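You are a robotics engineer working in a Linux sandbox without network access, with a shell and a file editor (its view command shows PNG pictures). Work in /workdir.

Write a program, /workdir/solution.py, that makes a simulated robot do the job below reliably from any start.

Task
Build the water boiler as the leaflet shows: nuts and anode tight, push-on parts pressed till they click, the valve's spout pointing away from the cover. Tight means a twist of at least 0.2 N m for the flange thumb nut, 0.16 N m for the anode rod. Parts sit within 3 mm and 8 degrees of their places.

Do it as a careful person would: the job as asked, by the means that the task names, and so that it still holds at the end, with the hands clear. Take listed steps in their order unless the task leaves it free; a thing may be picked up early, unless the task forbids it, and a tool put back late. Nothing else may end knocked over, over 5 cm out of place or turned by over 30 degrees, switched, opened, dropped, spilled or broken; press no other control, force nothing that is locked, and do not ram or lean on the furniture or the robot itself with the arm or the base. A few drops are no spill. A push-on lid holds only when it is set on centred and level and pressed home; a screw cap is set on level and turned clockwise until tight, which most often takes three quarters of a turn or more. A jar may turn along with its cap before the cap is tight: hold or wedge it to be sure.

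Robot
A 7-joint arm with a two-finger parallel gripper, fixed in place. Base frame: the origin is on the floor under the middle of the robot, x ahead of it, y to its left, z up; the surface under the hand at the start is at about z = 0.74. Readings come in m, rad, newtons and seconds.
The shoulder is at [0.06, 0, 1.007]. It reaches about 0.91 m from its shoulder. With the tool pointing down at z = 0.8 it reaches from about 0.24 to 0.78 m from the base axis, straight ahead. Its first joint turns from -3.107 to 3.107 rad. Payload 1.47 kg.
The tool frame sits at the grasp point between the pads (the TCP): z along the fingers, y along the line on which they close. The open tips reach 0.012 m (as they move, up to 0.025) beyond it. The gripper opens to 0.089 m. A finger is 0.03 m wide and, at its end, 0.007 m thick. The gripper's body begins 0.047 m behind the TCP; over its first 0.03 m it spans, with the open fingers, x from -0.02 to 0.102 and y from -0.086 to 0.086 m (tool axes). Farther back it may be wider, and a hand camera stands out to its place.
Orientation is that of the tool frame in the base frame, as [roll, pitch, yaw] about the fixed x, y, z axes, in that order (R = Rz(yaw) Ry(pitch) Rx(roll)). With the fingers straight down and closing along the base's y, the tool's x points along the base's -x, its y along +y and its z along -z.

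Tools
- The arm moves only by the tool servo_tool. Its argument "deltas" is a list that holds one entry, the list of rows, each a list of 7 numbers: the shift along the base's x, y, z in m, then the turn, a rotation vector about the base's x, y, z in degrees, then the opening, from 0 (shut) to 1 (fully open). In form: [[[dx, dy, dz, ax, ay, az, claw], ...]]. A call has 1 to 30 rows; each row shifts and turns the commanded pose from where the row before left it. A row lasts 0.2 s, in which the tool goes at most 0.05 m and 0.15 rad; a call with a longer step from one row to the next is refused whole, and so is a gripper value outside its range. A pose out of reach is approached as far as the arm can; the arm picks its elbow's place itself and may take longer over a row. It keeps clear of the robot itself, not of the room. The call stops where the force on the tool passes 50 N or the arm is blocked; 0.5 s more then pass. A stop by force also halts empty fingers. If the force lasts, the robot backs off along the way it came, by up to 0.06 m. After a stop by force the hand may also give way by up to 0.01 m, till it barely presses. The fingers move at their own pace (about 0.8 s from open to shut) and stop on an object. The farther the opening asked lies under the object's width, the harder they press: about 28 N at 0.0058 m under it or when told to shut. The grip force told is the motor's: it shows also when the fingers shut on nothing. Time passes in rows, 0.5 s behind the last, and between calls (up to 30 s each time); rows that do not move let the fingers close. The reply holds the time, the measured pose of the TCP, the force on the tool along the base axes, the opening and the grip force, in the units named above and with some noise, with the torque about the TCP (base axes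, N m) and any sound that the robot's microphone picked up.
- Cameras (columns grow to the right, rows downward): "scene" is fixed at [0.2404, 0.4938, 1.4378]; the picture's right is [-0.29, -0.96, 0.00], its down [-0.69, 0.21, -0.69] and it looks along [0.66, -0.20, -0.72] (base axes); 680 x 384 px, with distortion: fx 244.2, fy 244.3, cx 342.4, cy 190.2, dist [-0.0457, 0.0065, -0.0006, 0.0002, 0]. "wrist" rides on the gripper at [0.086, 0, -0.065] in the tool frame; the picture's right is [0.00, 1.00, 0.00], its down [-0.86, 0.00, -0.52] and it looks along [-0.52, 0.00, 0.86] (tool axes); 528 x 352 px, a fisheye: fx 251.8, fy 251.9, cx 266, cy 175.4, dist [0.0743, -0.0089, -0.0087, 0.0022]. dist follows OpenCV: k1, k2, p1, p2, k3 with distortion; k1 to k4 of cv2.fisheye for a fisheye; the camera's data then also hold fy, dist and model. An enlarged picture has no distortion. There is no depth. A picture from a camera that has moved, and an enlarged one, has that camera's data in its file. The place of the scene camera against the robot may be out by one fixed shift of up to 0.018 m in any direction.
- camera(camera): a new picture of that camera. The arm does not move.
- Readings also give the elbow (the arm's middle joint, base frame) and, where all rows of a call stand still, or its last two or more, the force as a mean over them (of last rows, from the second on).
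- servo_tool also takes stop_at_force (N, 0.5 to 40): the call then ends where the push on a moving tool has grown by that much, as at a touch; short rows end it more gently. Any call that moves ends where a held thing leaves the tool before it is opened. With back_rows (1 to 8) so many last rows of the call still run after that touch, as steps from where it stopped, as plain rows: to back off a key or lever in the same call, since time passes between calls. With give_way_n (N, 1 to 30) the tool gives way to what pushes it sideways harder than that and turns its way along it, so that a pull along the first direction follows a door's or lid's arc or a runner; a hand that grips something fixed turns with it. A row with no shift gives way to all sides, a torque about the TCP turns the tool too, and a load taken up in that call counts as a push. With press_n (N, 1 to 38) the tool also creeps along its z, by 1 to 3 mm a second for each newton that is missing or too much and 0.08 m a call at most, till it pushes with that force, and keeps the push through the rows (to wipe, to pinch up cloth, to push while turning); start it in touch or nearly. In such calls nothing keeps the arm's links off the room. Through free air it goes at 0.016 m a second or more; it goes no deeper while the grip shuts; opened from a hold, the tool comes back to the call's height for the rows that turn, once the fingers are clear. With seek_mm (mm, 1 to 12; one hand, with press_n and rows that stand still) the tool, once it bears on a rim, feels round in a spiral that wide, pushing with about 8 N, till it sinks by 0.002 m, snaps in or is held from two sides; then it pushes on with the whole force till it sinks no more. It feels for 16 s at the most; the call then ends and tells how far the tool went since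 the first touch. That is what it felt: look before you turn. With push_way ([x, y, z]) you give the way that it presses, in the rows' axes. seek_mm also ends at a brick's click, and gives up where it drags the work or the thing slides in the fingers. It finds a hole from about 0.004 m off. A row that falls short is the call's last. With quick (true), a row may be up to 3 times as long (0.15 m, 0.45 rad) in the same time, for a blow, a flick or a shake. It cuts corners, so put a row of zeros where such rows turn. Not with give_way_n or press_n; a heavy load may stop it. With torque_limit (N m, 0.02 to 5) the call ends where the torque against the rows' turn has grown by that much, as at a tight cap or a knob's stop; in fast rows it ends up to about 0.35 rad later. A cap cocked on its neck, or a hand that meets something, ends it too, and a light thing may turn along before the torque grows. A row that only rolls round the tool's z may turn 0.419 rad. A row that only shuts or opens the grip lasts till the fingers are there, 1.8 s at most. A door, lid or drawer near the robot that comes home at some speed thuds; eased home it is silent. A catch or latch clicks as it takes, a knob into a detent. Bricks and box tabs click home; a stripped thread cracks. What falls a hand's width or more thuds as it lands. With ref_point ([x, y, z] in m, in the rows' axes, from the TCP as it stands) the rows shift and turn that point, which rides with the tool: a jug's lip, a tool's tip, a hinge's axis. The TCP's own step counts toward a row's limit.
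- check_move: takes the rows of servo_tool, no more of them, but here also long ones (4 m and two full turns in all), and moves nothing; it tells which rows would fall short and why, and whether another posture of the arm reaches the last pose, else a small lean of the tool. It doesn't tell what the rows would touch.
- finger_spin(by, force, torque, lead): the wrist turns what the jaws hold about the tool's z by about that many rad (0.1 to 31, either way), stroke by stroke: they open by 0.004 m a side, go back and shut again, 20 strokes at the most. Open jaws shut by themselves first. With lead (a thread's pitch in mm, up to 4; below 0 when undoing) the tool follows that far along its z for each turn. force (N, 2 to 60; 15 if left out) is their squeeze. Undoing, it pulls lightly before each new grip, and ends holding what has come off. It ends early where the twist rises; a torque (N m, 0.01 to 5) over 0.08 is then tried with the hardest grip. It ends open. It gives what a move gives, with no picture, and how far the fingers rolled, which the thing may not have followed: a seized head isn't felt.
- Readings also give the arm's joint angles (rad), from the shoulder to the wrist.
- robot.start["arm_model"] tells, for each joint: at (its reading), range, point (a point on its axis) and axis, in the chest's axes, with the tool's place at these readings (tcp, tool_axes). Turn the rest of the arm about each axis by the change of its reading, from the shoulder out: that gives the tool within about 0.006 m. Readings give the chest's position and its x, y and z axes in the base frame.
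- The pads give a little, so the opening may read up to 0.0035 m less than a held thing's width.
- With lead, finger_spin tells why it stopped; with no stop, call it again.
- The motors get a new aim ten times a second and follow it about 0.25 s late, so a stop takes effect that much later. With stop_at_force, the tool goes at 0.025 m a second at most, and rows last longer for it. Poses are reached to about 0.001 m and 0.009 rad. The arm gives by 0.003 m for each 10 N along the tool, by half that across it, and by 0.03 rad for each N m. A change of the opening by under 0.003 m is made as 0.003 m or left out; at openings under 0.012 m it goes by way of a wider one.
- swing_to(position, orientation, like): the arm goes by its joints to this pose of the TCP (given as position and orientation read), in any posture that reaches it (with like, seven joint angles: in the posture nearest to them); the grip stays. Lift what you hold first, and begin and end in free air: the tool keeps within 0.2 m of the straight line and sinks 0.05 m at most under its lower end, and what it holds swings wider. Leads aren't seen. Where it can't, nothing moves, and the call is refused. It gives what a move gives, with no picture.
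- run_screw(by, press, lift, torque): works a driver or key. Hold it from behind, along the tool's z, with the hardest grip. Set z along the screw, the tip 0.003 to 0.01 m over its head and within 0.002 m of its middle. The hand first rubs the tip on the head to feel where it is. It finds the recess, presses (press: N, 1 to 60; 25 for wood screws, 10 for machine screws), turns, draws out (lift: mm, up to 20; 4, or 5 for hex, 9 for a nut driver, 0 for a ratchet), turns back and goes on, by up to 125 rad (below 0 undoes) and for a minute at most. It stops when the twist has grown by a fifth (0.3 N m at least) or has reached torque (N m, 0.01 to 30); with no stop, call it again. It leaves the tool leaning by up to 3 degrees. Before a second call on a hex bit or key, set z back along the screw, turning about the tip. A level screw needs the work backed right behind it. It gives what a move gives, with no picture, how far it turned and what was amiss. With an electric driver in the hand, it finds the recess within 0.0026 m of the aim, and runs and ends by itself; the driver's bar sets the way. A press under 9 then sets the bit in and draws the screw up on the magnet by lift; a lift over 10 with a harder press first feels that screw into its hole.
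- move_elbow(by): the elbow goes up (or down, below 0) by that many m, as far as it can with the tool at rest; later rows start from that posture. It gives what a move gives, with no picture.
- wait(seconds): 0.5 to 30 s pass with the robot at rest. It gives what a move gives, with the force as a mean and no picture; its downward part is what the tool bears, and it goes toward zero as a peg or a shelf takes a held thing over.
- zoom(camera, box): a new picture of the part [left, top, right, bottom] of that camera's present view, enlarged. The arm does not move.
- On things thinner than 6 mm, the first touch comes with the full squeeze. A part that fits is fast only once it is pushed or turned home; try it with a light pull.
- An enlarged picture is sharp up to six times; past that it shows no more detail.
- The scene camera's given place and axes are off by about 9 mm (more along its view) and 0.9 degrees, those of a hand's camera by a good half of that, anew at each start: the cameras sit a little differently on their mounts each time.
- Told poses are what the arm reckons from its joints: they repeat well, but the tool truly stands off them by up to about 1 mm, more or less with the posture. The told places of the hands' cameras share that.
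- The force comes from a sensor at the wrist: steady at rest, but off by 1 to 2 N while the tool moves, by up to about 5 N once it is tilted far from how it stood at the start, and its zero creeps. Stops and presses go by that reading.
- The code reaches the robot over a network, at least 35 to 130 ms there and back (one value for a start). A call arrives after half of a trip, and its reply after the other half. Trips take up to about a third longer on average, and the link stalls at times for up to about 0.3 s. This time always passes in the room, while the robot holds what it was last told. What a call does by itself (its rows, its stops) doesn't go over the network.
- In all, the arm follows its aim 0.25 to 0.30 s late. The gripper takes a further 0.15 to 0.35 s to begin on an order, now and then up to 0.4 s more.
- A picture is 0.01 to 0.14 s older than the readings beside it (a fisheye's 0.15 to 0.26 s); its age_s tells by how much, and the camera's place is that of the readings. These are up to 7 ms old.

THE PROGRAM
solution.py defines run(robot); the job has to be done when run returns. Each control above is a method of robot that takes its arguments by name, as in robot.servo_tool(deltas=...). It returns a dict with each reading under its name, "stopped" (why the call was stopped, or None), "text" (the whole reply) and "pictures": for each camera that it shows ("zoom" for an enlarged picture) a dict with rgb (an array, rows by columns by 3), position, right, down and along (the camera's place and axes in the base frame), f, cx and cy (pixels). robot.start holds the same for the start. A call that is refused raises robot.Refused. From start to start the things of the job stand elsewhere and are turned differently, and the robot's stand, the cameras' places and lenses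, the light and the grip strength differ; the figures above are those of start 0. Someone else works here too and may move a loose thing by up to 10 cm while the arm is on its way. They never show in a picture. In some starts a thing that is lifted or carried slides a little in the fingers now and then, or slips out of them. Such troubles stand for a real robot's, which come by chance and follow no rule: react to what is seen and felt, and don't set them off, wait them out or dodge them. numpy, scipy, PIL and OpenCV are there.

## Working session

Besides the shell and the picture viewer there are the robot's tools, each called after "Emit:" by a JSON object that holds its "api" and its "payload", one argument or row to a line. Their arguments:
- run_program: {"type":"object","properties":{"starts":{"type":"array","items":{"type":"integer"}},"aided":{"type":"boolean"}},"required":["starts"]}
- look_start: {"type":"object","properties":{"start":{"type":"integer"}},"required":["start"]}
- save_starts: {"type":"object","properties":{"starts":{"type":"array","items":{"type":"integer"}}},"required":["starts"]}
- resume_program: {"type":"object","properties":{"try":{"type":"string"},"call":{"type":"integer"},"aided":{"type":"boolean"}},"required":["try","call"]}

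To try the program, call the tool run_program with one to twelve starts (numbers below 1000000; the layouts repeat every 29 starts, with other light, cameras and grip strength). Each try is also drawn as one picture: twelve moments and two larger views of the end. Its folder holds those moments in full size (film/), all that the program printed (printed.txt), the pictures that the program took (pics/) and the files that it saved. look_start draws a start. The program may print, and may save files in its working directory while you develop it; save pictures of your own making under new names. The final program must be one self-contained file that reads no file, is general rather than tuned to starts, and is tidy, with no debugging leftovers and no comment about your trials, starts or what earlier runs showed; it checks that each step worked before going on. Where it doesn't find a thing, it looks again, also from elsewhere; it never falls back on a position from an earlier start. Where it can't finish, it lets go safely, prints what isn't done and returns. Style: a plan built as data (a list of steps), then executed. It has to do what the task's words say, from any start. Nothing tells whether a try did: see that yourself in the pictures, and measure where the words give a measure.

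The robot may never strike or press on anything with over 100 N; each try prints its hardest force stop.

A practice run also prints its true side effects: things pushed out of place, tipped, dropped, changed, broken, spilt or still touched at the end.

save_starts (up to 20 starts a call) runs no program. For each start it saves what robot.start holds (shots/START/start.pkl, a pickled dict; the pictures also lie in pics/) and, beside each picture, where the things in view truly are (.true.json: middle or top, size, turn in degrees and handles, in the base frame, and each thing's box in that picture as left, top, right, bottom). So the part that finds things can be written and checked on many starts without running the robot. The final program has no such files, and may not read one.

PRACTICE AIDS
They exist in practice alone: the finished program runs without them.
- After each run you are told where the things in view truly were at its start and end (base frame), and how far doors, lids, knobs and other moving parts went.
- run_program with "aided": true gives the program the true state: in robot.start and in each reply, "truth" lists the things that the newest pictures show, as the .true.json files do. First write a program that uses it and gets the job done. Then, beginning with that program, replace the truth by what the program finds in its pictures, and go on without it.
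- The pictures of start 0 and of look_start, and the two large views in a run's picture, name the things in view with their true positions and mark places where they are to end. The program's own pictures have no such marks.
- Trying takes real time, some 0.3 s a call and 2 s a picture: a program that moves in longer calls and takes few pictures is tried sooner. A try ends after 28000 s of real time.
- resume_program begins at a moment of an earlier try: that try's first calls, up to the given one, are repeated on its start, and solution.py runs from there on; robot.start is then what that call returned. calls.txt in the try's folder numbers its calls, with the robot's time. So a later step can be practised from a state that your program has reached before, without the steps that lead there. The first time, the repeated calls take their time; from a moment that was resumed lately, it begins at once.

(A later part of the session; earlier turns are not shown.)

View /workdir/v/a.png

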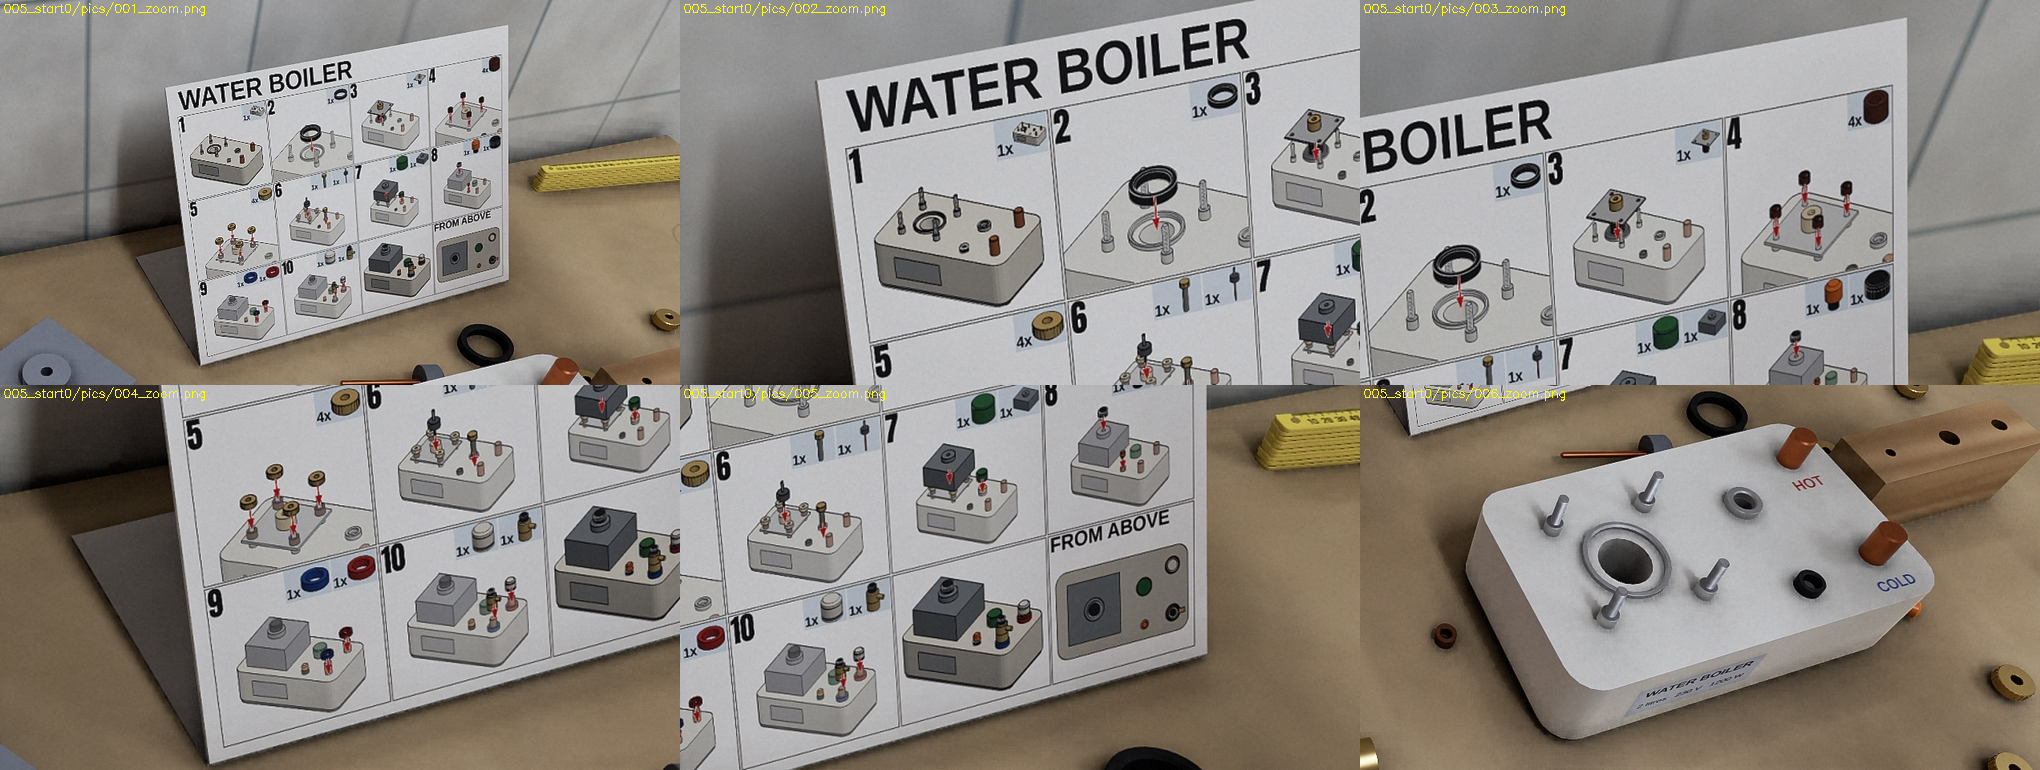

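View /workdir/v/b.png

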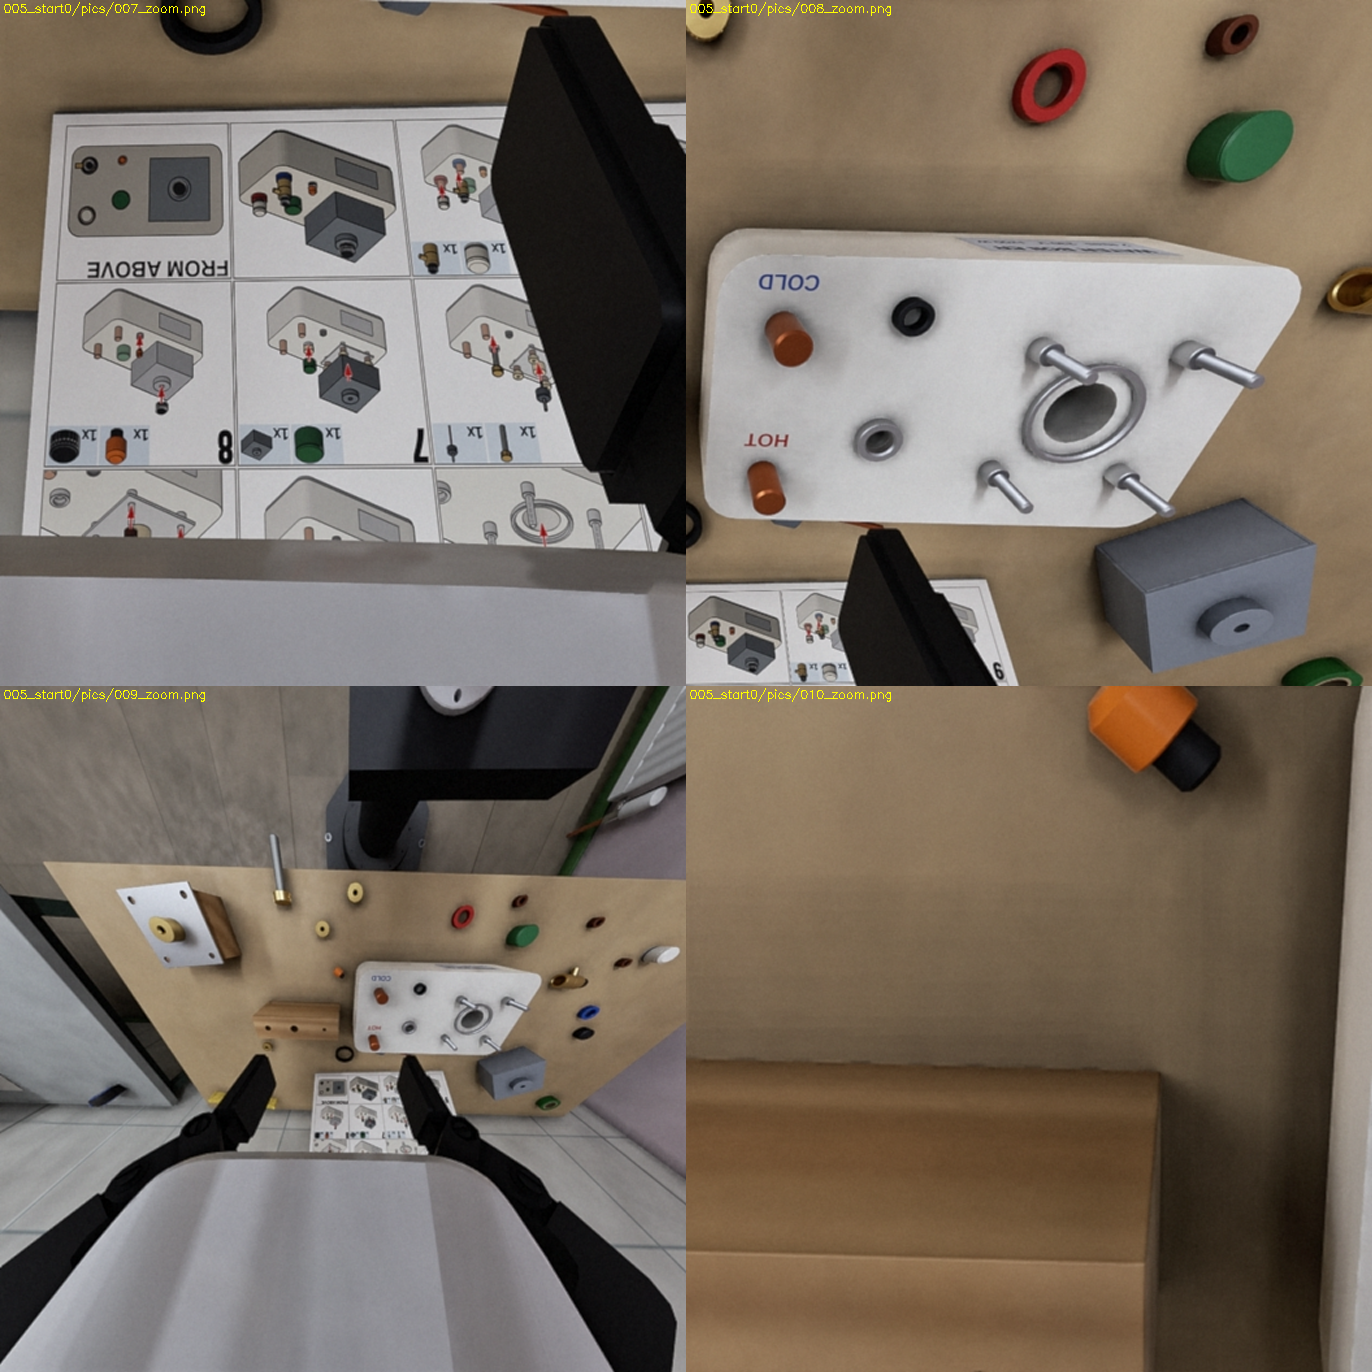

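View /workdir/runs/005_start0/film.png

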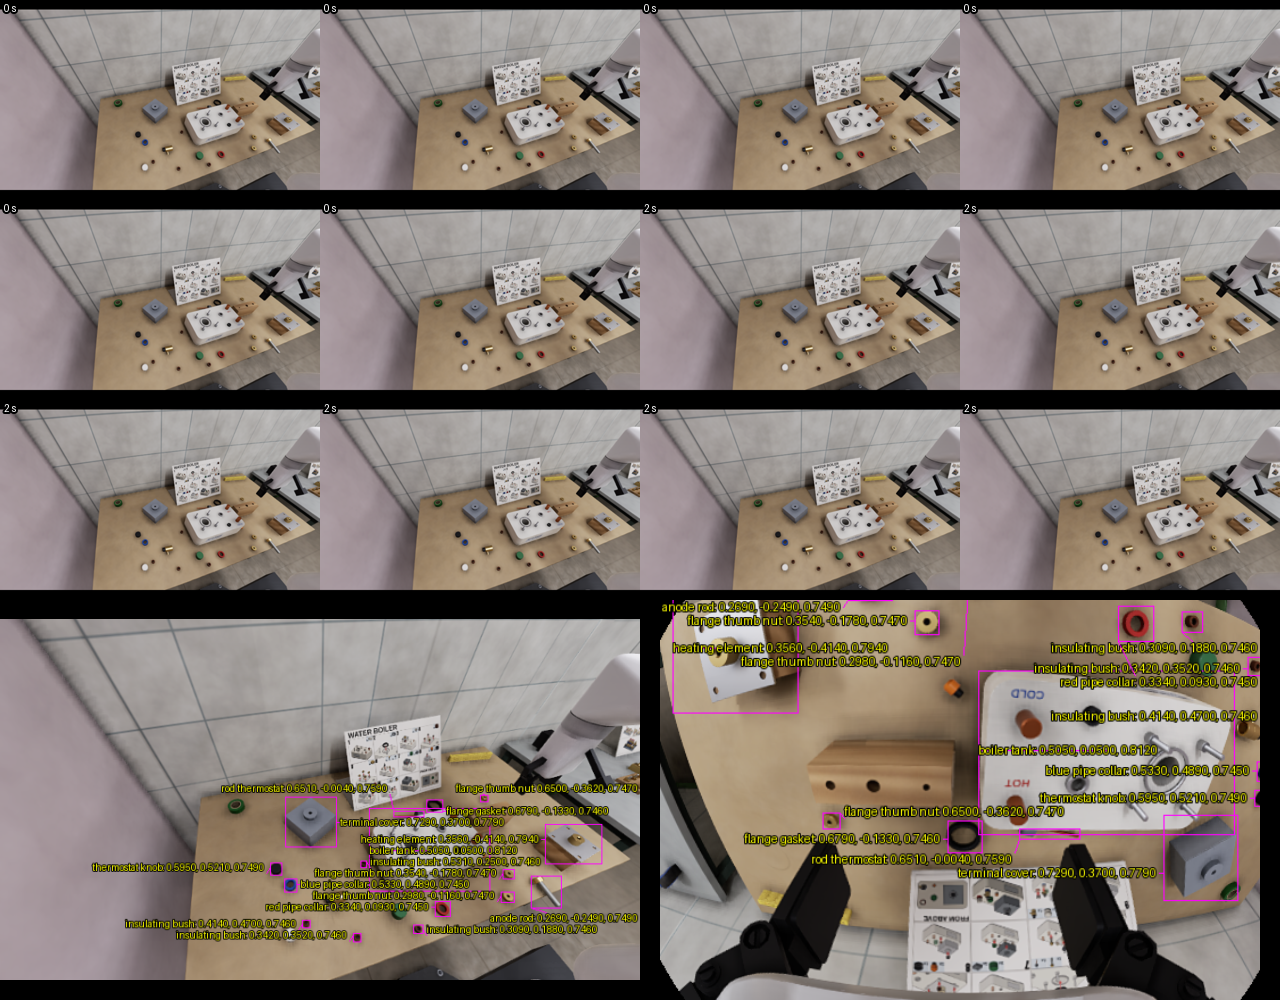

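```bash
cd /workdir; cat > stats.py <<'E'
import json,pickle,numpy as np,collections
names=collections.defaultdict(list)
for s in range(29):
    T={}
    for c in ['scene','wrist']:
        for t in json.load(open(f'shots/{s}/pics/000_{c}.true.json'))['things']:
            T[(t['name'],tuple(t['centre']))]=t
    st=pickle.load(open(f'shots/{s}/start.pkl','rb'))
    tank=[t for t in T.values() if t['name']=='boiler tank'][0]
    print(s,len(T),'tank',tank['centre'],tank['yaw'],'tcp',st['position'],'chest',st['chest position'],'cam',st['pictures']['scene']['position'], st['pictures']['wrist']['f'])
    for t in T.values(): names[t['name']].append((s,t))
for n,l in names.items():
    print(n,len(l),set((tuple(t['size']),t['tilt'],tuple(t['foot_top_z'])) for s,t in l))
    r=[np.hypot(*t['centre'][:2]) for s,t in l]; print('    r',min(r),max(r))
E
python3 stats.py
```

```text
0 16 tank [0.505, 0.05, 0.812] -91.0 tcp [0.4415, -0.1389, 1.0552] chest [-0.0, -0.0001, 1.007] cam [0.2404 0.4938 1.4378] 251.8
1 16 tank [0.5, 0.242, 0.812] -53.0 tcp [0.3884, -0.0124, 1.0701] chest [0.0001, 0.0, 1.007] cam [0.3922 0.4881 1.4327] 251.8
2 16 tank [0.425, 0.368, 0.812] -38.0 tcp [0.2876, 0.2994, 1.0439] chest [0.0002, 0.0002, 1.0071] cam [0.3918 0.4867 1.4335] 251.8
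3 16 tank [0.495, -0.085, 0.812] -91.0 tcp [0.3884, -0.2517, 1.0762] chest [0.0, 0.0001, 1.007] cam [0.3949 0.6297 1.4374] 251.8
4 16 tank [0.419, 0.453, 0.812] -56.0 tcp [0.2219, 0.4665, 1.1218] chest [-0.0, 0.0002, 1.0071] cam [0.4019 0.6405 1.4308] 251.8
5 16 tank [0.477, 0.067, 0.812] -86.0 tcp [0.3762, 0.3794, 1.1109] chest [-0.0, 0.0, 1.007] cam [ 0.2354 -0.4861  1.4373] 251.8
6 16 tank [0.457, 0.309, 0.812] -52.0 tcp [0.1112, 0.4998, 1.0614] chest [0.0001, 0.0001, 1.0069] cam [0.3908 0.4938 1.4313] 251.8
7 16 tank [0.501, 0.052, 0.812] -95.0 tcp [0.389, 0.0472, 1.0484] chest [-0.0, 0.0001, 1.0071] cam [ 0.3918 -0.4847  1.2746] 251.8
8 16 tank [0.602, 0.026, 0.812] 96.0 tcp [0.4351, -0.0106, 1.0811] chest [0.0001, -0.0001, 1.0071] cam [0.0637 0.4872 1.4356] 251.8
9 16 tank [0.394, 0.362, 0.812] -52.0 tcp [0.4022, 0.3514, 1.0825] chest [-0.0002, 0.0, 1.0069] cam [ 0.4085 -0.4779  1.4403] 251.8
10 16 tank [0.44, -0.071, 0.812] 21.0 tcp [0.4069, -0.22, 1.0393] chest [0.0001, 0.0001, 1.007] cam [ 0.0626 -0.4919  1.4331] 251.8
11 16 tank [0.437, -0.014, 0.812] 4.0 tcp [0.3834, -0.2593, 1.1118] chest [0.0, 0.0, 1.0071] cam [0.4052 0.4864 1.4329] 251.8
12 16 tank [0.506, 0.128, 0.812] -91.0 tcp [0.3098, 0.3393, 1.0568] chest [0.0001, -0.0001, 1.007] cam [ 0.069  -0.4881  1.4389] 251.8
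13 16 tank [0.433, 0.348, 0.812] -43.0 tcp [0.2101, 0.3508, 1.1283] chest [-0.0001, -0.0002, 1.007] cam [0.0611 0.6532 1.2715] 251.8
14 16 tank [0.492, -0.004, 0.812] -84.0 tcp [0.3401, 0.3136, 1.1309] chest [0.0, -0.0, 1.0073] cam [ 0.3929 -0.4844  1.4344] 251.8
15 16 tank [0.437, -0.045, 0.812] -86.0 tcp [0.4405, 0.0158, 1.0816] chest [-0.0001, 0.0001, 1.007] cam [ 0.4069 -0.4881  1.4325] 251.8
16 16 tank [0.482, -0.102, 0.812] -96.0 tcp [0.3577, -0.0895, 1.0905] chest [-0.0001, 0.0001, 1.0072] cam [ 0.3937 -0.488   1.4324] 251.8
17 16 tank [0.505, -0.063, 0.812] -94.0 tcp [0.4423, 0.1368, 1.0399] chest [0.0001, 0.0001, 1.007] cam [ 0.2155 -0.49    1.4313] 251.8
18 16 tank [0.478, 0.084, 0.812] 93.0 tcp [0.4073, -0.1475, 1.0992] chest [0.0001, -0.0002, 1.0068] cam [0.4036 0.487  1.4324] 251.8
19 16 tank [0.453, 0.058, 0.812] -91.0 tcp [0.3896, 0.0088, 1.079] chest [0.0, -0.0001, 1.0069] cam [0.2301 0.4889 1.4331] 251.8
20 16 tank [0.422, -0.022, 0.812] 11.0 tcp [0.4274, -0.176, 1.0511] chest [-0.0, 0.0001, 1.0069] cam [0.3935 0.4868 1.433 ] 251.8
21 16 tank [0.429, 0.355, 0.812] -43.0 tcp [0.4658, 0.0882, 1.0403] chest [0.0, 0.0002, 1.007] cam [0.064  0.497  1.4328] 251.8
22 16 tank [0.516, -0.002, 0.812] 26.0 tcp [0.4173, -0.1998, 1.0384] chest [0.0, 0.0001, 1.007] cam [0.4092 0.4864 1.4339] 251.8
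23 16 tank [0.632, 0.066, 0.812] -173.0 tcp [0.3807, 0.1673, 1.1334] chest [0.0, -0.0001, 1.0068] cam [ 0.4084 -0.6301  1.4381] 251.8
24 16 tank [0.434, -0.005, 0.812] -85.0 tcp [0.3975, -0.2556, 1.0916] chest [-0.0001, 0.0, 1.007] cam [ 0.0544 -0.4852  1.4334] 251.8
25 16 tank [0.438, 0.416, 0.812] -129.0 tcp [-0.0134, 0.4019, 1.0354] chest [0.0, 0.0, 1.007] cam [0.3951 0.4924 1.4306] 251.8
26 16 tank [0.401, 0.295, 0.812] -48.0 tcp [0.3643, 0.3448, 1.0393] chest [-0.0, -0.0001, 1.007] cam [0.0632 0.642  1.2734] 251.8
27 16 tank [0.473, 0.059, 0.812] -82.0 tcp [0.2932, 0.388, 1.0762] chest [0.0002, -0.0, 1.0071] cam [0.3899 0.49   1.4327] 251.8
28 16 tank [0.364, 0.358, 0.812] -43.0 tcp [-0.0056, 0.5076, 1.1228] chest [-0.0, 0.0001, 1.0069] cam [0.0506 0.6334 1.4341] 251.8
boiler tank 29 {((0.32, 0.18, 0.144), 0, (0.74, 0.884))}
    r 0.42257307060436305 0.6354368576027047
flange gasket 29 {((0.058, 0.058, 0.012), 0, (0.74, 0.752))}
    r 0.25418300493935464 0.8433107375102015
heating element 29 {((0.112, 0.112, 0.094), 0, (0.746, 0.841)), ((0.112, 0.112, 0.094), 0, (0.74, 0.834))}
    r 0.4747883739098926 0.7696648621315644
insulating bush 112 {((0.018, 0.018, 0.012), 0, (0.74, 0.752))}
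    r 0.2685218799278748 0.8820232423241465
red pipe collar 28 {((0.036, 0.036, 0.011), 0, (0.74, 0.751))}
    r 0.2850631508981825 0.7722447798463904
blue pipe collar 29 {((0.036, 0.036, 0.011), 0, (0.74, 0.751))}
    r 0.3559845502265513 0.8351053825715651
flange thumb nut 113 {((0.027, 0.027, 0.014), 0, (0.74, 0.754))}
    r 0.30153275112332323 0.8513383581162075
rod thermostat 29 {((0.038, 0.038, 0.137), 90, (0.736, 0.781)), ((0.038, 0.038, 0.137), 90, (0.733, 0.786)), ((0.038, 0.038, 0.137), 90, (0.74, 0.778))}
    r 0.3533624201864143 0.9171177677921195
terminal cover 29 {((0.126, 0.126, 0.078), 0, (0.74, 0.818))}
    r 0.5110039138793361 0.8175212535463527
thermostat knob 29 {((0.034, 0.034, 0.018), 0, (0.74, 0.758))}
    r 0.29135888522576414 0.8208191030915399
anode rod 7 {((0.029, 0.029, 0.089), 85, (0.73, 0.772)), ((0.029, 0.029, 0.089), 85, (0.727, 0.776)), ((0.029, 0.029, 0.089), 80, (0.724, 0.773)), ((0.029, 0.029, 0.089), 85, (0.731, 0.772))}
    r 0.3665542251836691 0.7628584403413257
anode cap 1 {((0.038, 0.038, 0.026), 0, (0.74, 0.766))}
    r 0.41523487329462105 0.41523487329462105
```

```bash
cd /workdir; python3 mont.py v/a.png 3 1 $(for i in 9 10 11 12 13 14 15 16 17 18; do echo shots/$i/pics/000_scene.png; done); python3 mont.py v/b.png 3 1 $(for i in 19 20 21 22 23 24 25 26 27 28; do echo shots/$i/pics/000_scene.png; done)
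```

```text
(no output)
```

View /workdir/v/a.png

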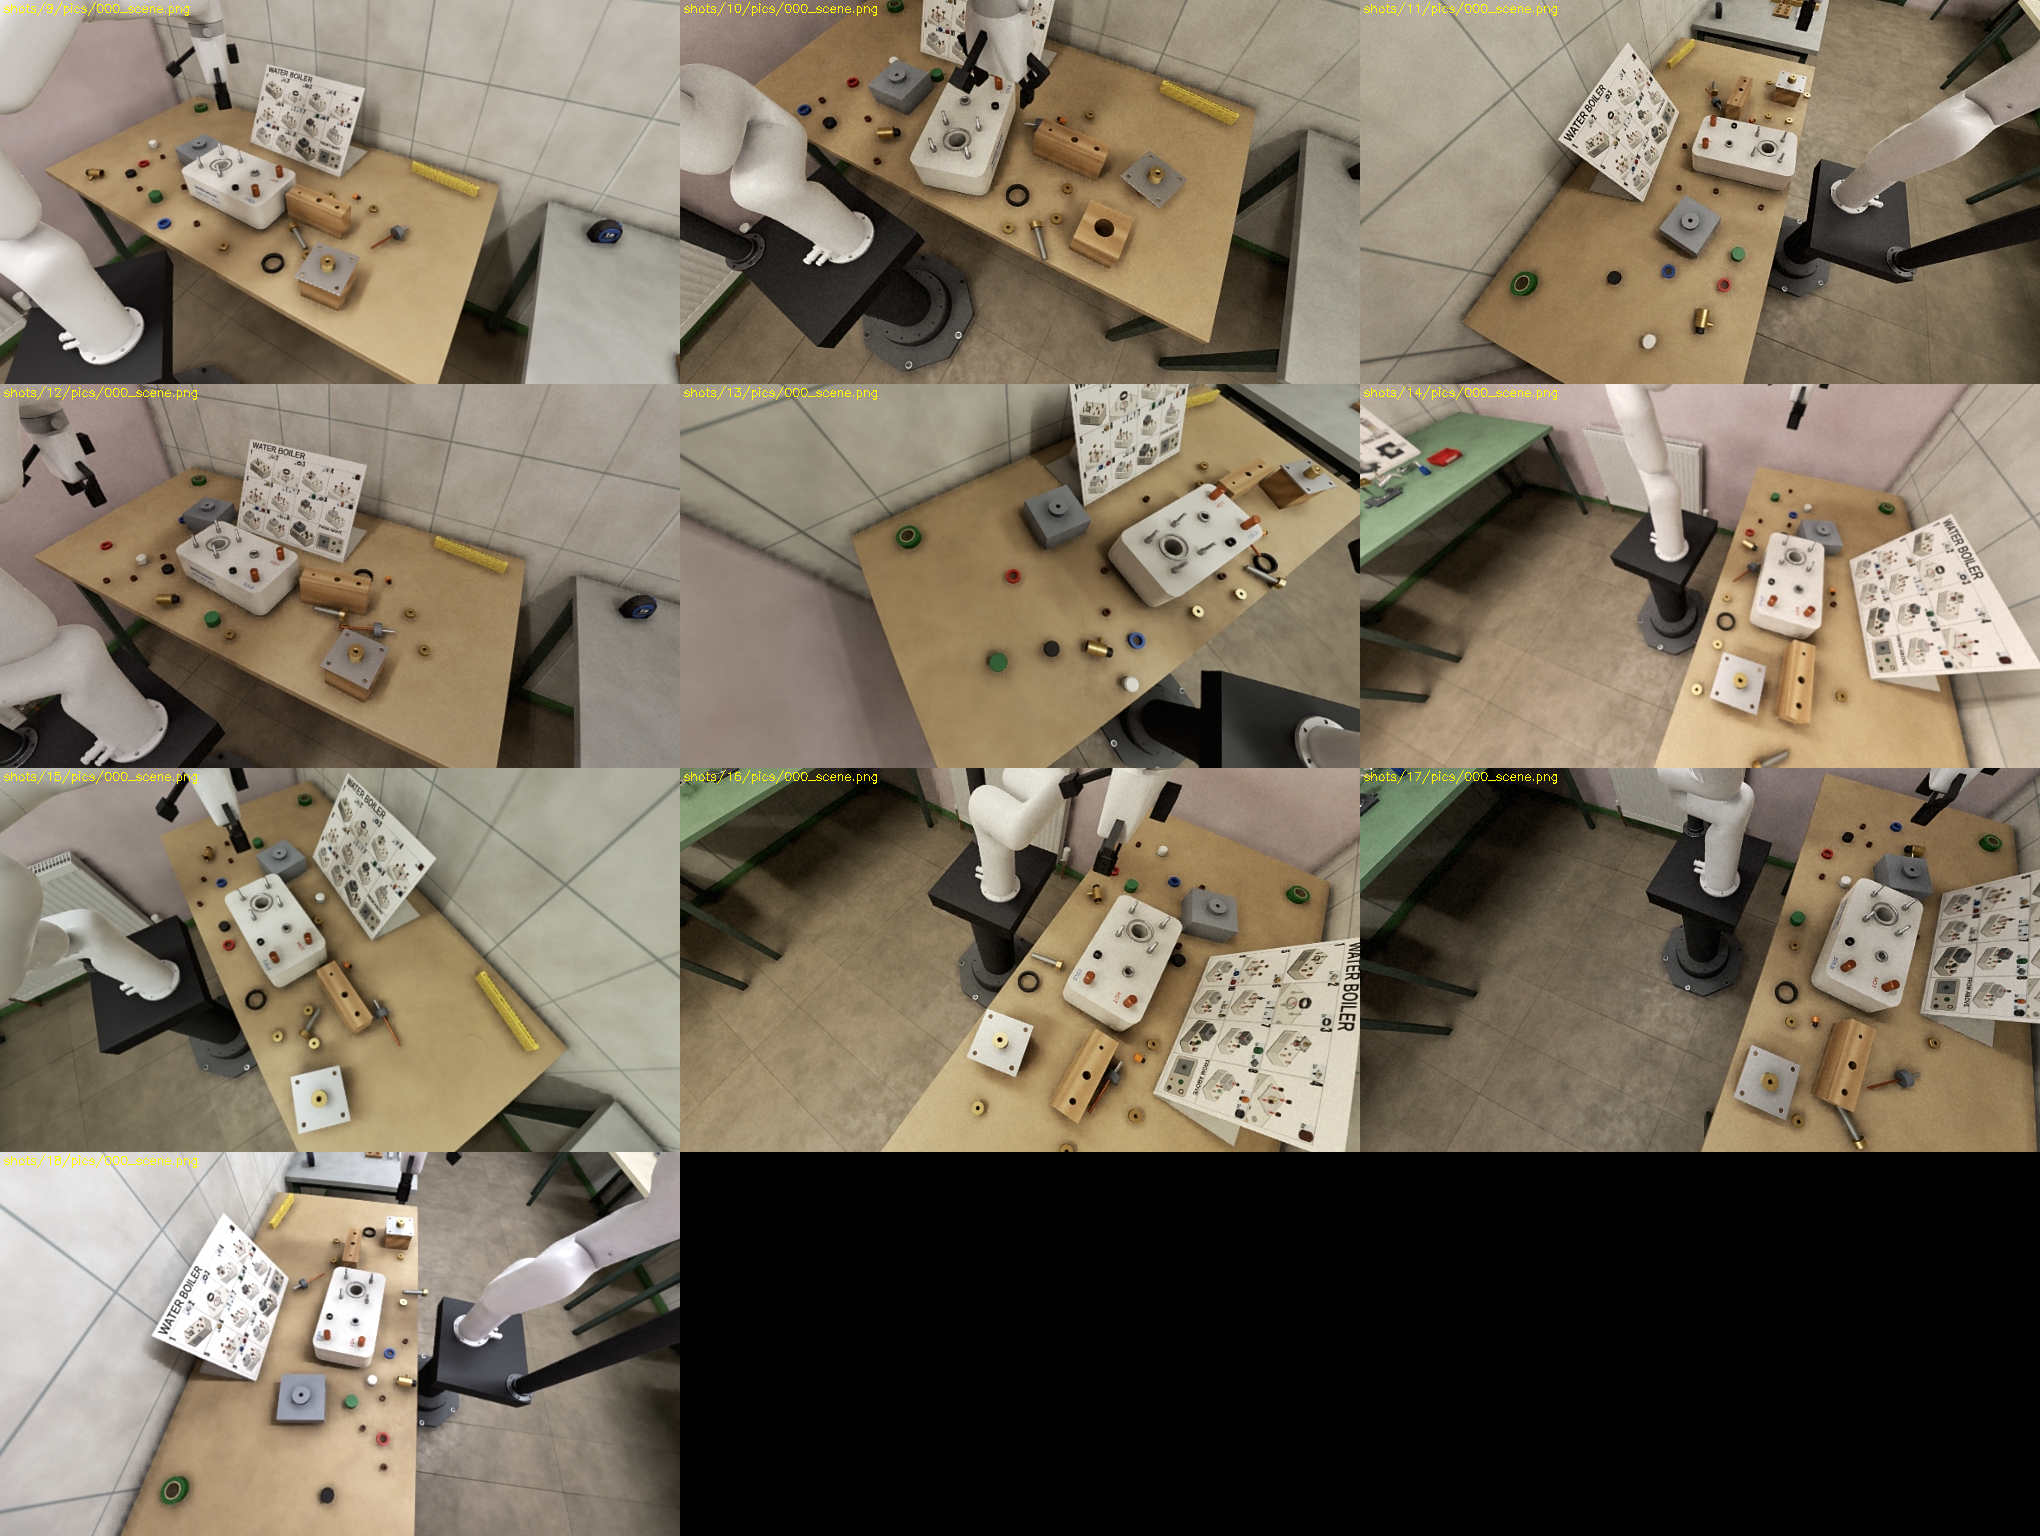

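View /workdir/v/b.png

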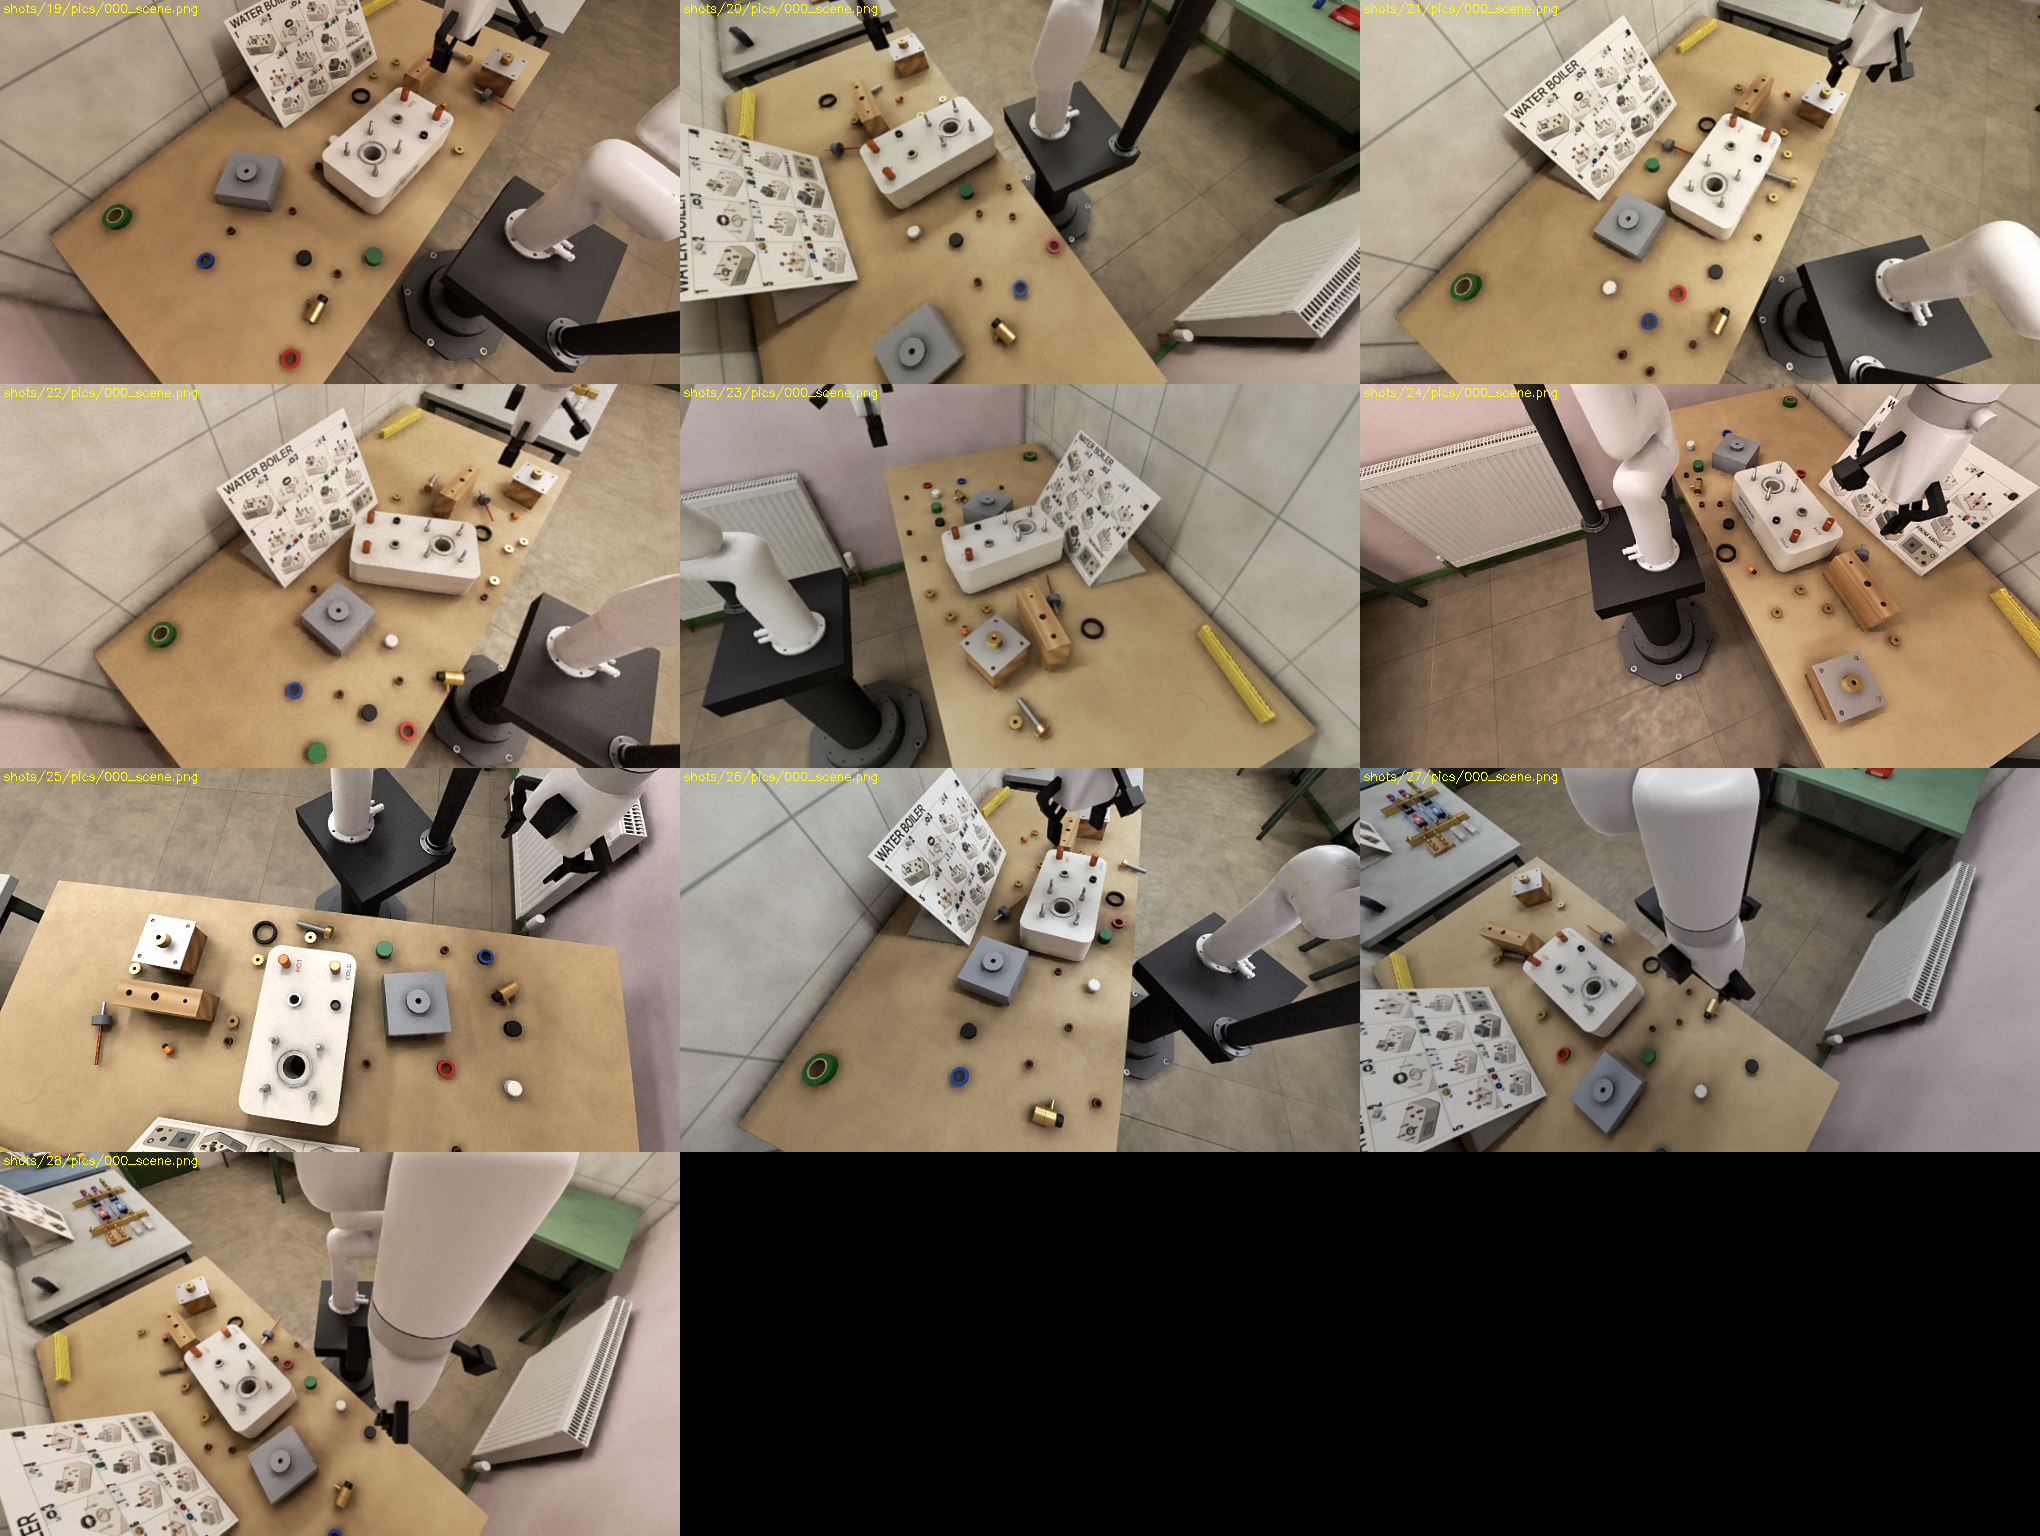

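```bash
cd /workdir
python3 - <<'E'
import json,pickle,numpy as np
for s in range(29):
    T={}
    for c in ['scene','wrist']:
        for t in json.load(open(f'shots/{s}/pics/000_{c}.true.json'))['things']:
            T[(t['name'],tuple(t['centre']))]=t
    st=pickle.load(open(f'shots/{s}/start.pkl','rb'))
    far=[(t['name'].split()[-1],round(float(np.hypot(t['centre'][0]-.06,t['centre'][1])),3)) for t in T.values() if not .27<np.hypot(t['centre'][0]-.06,t['centre'][1])<.69]
    w=st['pictures']['wrist']
    from scipy.spatial.transform import Rotation as Ro
    R=Ro.from_euler('xyz',st['orientation']).as_matrix()
    print(s,far, (R.T@(w['position']-st['position'])).round(4),(R.T@w['along']).round(3),w['dist'],w['cx'],w['cy'])
E
```

```text
0 [('nut', 0.265), ('nut', 0.692), ('cover', 0.765), ('knob', 0.747)] [ 0.0872  0.0002 -0.0649] [-0.516  0.001  0.856] [ 0.0743 -0.0089 -0.0087  0.0022] 266.0 175.4
1 [('bush', 0.764), ('nut', 0.791)] [ 0.0869  0.0002 -0.0645] [-0.518  0.     0.855] [ 0.0743 -0.0089 -0.0087  0.0022] 266.0 175.4
2 [('gasket', 0.783), ('collar', 0.728)] [ 0.0871 -0.     -0.0648] [-0.518  0.001  0.856] [ 0.0743 -0.0089 -0.0087  0.0022] 266.0 175.4
3 [('nut', 0.697), ('nut', 0.696)] [ 0.0871  0.0002 -0.0647] [-0.517 -0.001  0.856] [ 0.0743 -0.0089 -0.0087  0.0022] 266.0 175.4
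4 [('bush', 0.787), ('thermostat', 0.705), ('cover', 0.719)] [ 0.0871  0.0001 -0.0649] [-0.517  0.001  0.856] [ 0.0743 -0.0089 -0.0087  0.0022] 266.0 175.4
5 [('nut', 0.269), ('nut', 0.693)] [ 0.0872  0.0001 -0.065 ] [-0.517  0.001  0.856] [ 0.0743 -0.0089 -0.0087  0.0022] 266.0 175.4
6 [('bush', 0.788), ('nut', 0.721), ('nut', 0.762), ('cover', 0.733)] [ 0.0871 -0.0001 -0.0646] [-0.516 -0.     0.857] [ 0.0743 -0.0089 -0.0087  0.0022] 266.0 175.4
7 [('collar', 0.258)] [ 0.087   0.0001 -0.0649] [-0.517  0.     0.856] [ 0.0743 -0.0089 -0.0087  0.0022] 266.0 175.4
8 [('collar', 0.735), ('thermostat', 0.863)] [ 0.0872  0.     -0.0645] [-0.518  0.     0.856] [ 0.0743 -0.0089 -0.0087  0.0022] 266.0 175.4
9 [('bush', 0.698), ('nut', 0.711)] [ 0.0871  0.0002 -0.0647] [-0.518 -0.     0.856] [ 0.0743 -0.0089 -0.0087  0.0022] 266.0 175.4
10 [('element', 0.727), ('bush', 0.214), ('nut', 0.712)] [ 0.0869 -0.     -0.0648] [-0.517 -0.     0.856] [ 0.0743 -0.0089 -0.0087  0.0022] 266.0 175.4
11 [('knob', 0.773)] [ 0.0871  0.0003 -0.0647] [-0.517  0.     0.856] [ 0.0743 -0.0089 -0.0087  0.0022] 266.0 175.4
12 [('collar', 0.697), ('collar', 0.761), ('cover', 0.732)] [ 0.0869  0.0002 -0.0648] [-0.518 -0.     0.856] [ 0.0743 -0.0089 -0.0087  0.0022] 266.0 175.4
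13 [('element', 0.697), ('collar', 0.755), ('nut', 0.696), ('nut', 0.772), ('cover', 0.765)] [ 0.0875  0.0003 -0.0647] [-0.518 -0.001  0.855] [ 0.0743 -0.0089 -0.0087  0.0022] 266.0 175.4
14 [('nut', 0.702)] [ 0.0866  0.0002 -0.0648] [-0.517  0.     0.856] [ 0.0743 -0.0089 -0.0087  0.0022] 266.0 175.4
15 [('collar', 0.225), ('knob', 0.248)] [ 0.0872  0.0002 -0.0648] [-0.516  0.001  0.856] [ 0.0743 -0.0089 -0.0087  0.0022] 266.0 175.4
16 [('nut', 0.716), ('nut', 0.724)] [ 0.087  -0.0001 -0.0647] [-0.517  0.001  0.856] [ 0.0743 -0.0089 -0.0087  0.0022] 266.0 175.4
17 [('nut', 0.721), ('thermostat', 0.698), ('rod', 0.718)] [ 0.0872  0.0002 -0.0646] [-0.517  0.002  0.856] [ 0.0743 -0.0089 -0.0087  0.0022] 266.0 175.4
18 [('bush', 0.245), ('nut', 0.257), ('knob', 0.694)] [ 0.087   0.0003 -0.0648] [-0.515 -0.     0.857] [ 0.0743 -0.0089 -0.0087  0.0022] 266.0 175.4
19 [('bush', 0.715), ('collar', 0.763)] [ 0.084   0.0001 -0.0598] [-0.518  0.     0.856] [ 0.0743 -0.0089 -0.0087  0.0022] 266.0 175.4
20 [('gasket', 0.764), ('bush', 0.259)] [ 0.0868  0.0001 -0.0643] [-0.517  0.002  0.856] [ 0.0743 -0.0089 -0.0087  0.0022] 266.0 175.4
21 [('gasket', 0.69), ('nut', 0.766), ('thermostat', 0.692)] [ 0.0873  0.0002 -0.0649] [-0.518 -0.     0.855] [ 0.0743 -0.0089 -0.0087  0.0022] 266.0 175.4
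22 [('bush', 0.237), ('nut', 0.244)] [ 0.087  -0.0003 -0.0648] [-0.518  0.001  0.856] [ 0.0743 -0.0089 -0.0087  0.0022] 266.0 175.4
23 [('gasket', 0.74), ('bush', 0.831), ('collar', 0.717), ('collar', 0.791)] [ 0.087   0.0004 -0.0647] [-0.517 -0.001  0.856] [ 0.0743 -0.0089 -0.0087  0.0022] 266.0 175.4
24 [('gasket', 0.196), ('bush', 0.263), ('bush', 0.224), ('knob', 0.232)] [ 0.0869  0.0003 -0.0648] [-0.516 -0.001  0.856] [ 0.0743 -0.0089 -0.0087  0.0022] 266.0 175.4
25 [('bush', 0.814), ('thermostat', 0.79)] [ 0.0871  0.0003 -0.0646] [-0.517 -0.003  0.856] [ 0.0743 -0.0089 -0.0087  0.0022] 266.0 175.4
26 [('collar', 0.743), ('nut', 0.749), ('knob', 0.702)] [ 0.087   0.0003 -0.0647] [-0.516 -0.002  0.857] [ 0.0743 -0.0089 -0.0087  0.0022] 266.0 175.4
27 [('collar', 0.766)] [ 0.0868  0.0002 -0.0648] [-0.516  0.     0.857] [ 0.0743 -0.0089 -0.0087  0.0022] 266.0 175.4
28 [('bush', 0.263), ('collar', 0.735), ('nut', 0.777)] [ 0.0871  0.0003 -0.0648] [-0.517  0.001  0.856] [ 0.0743 -0.0089 -0.0087  0.0022] 266.0 175.4
```

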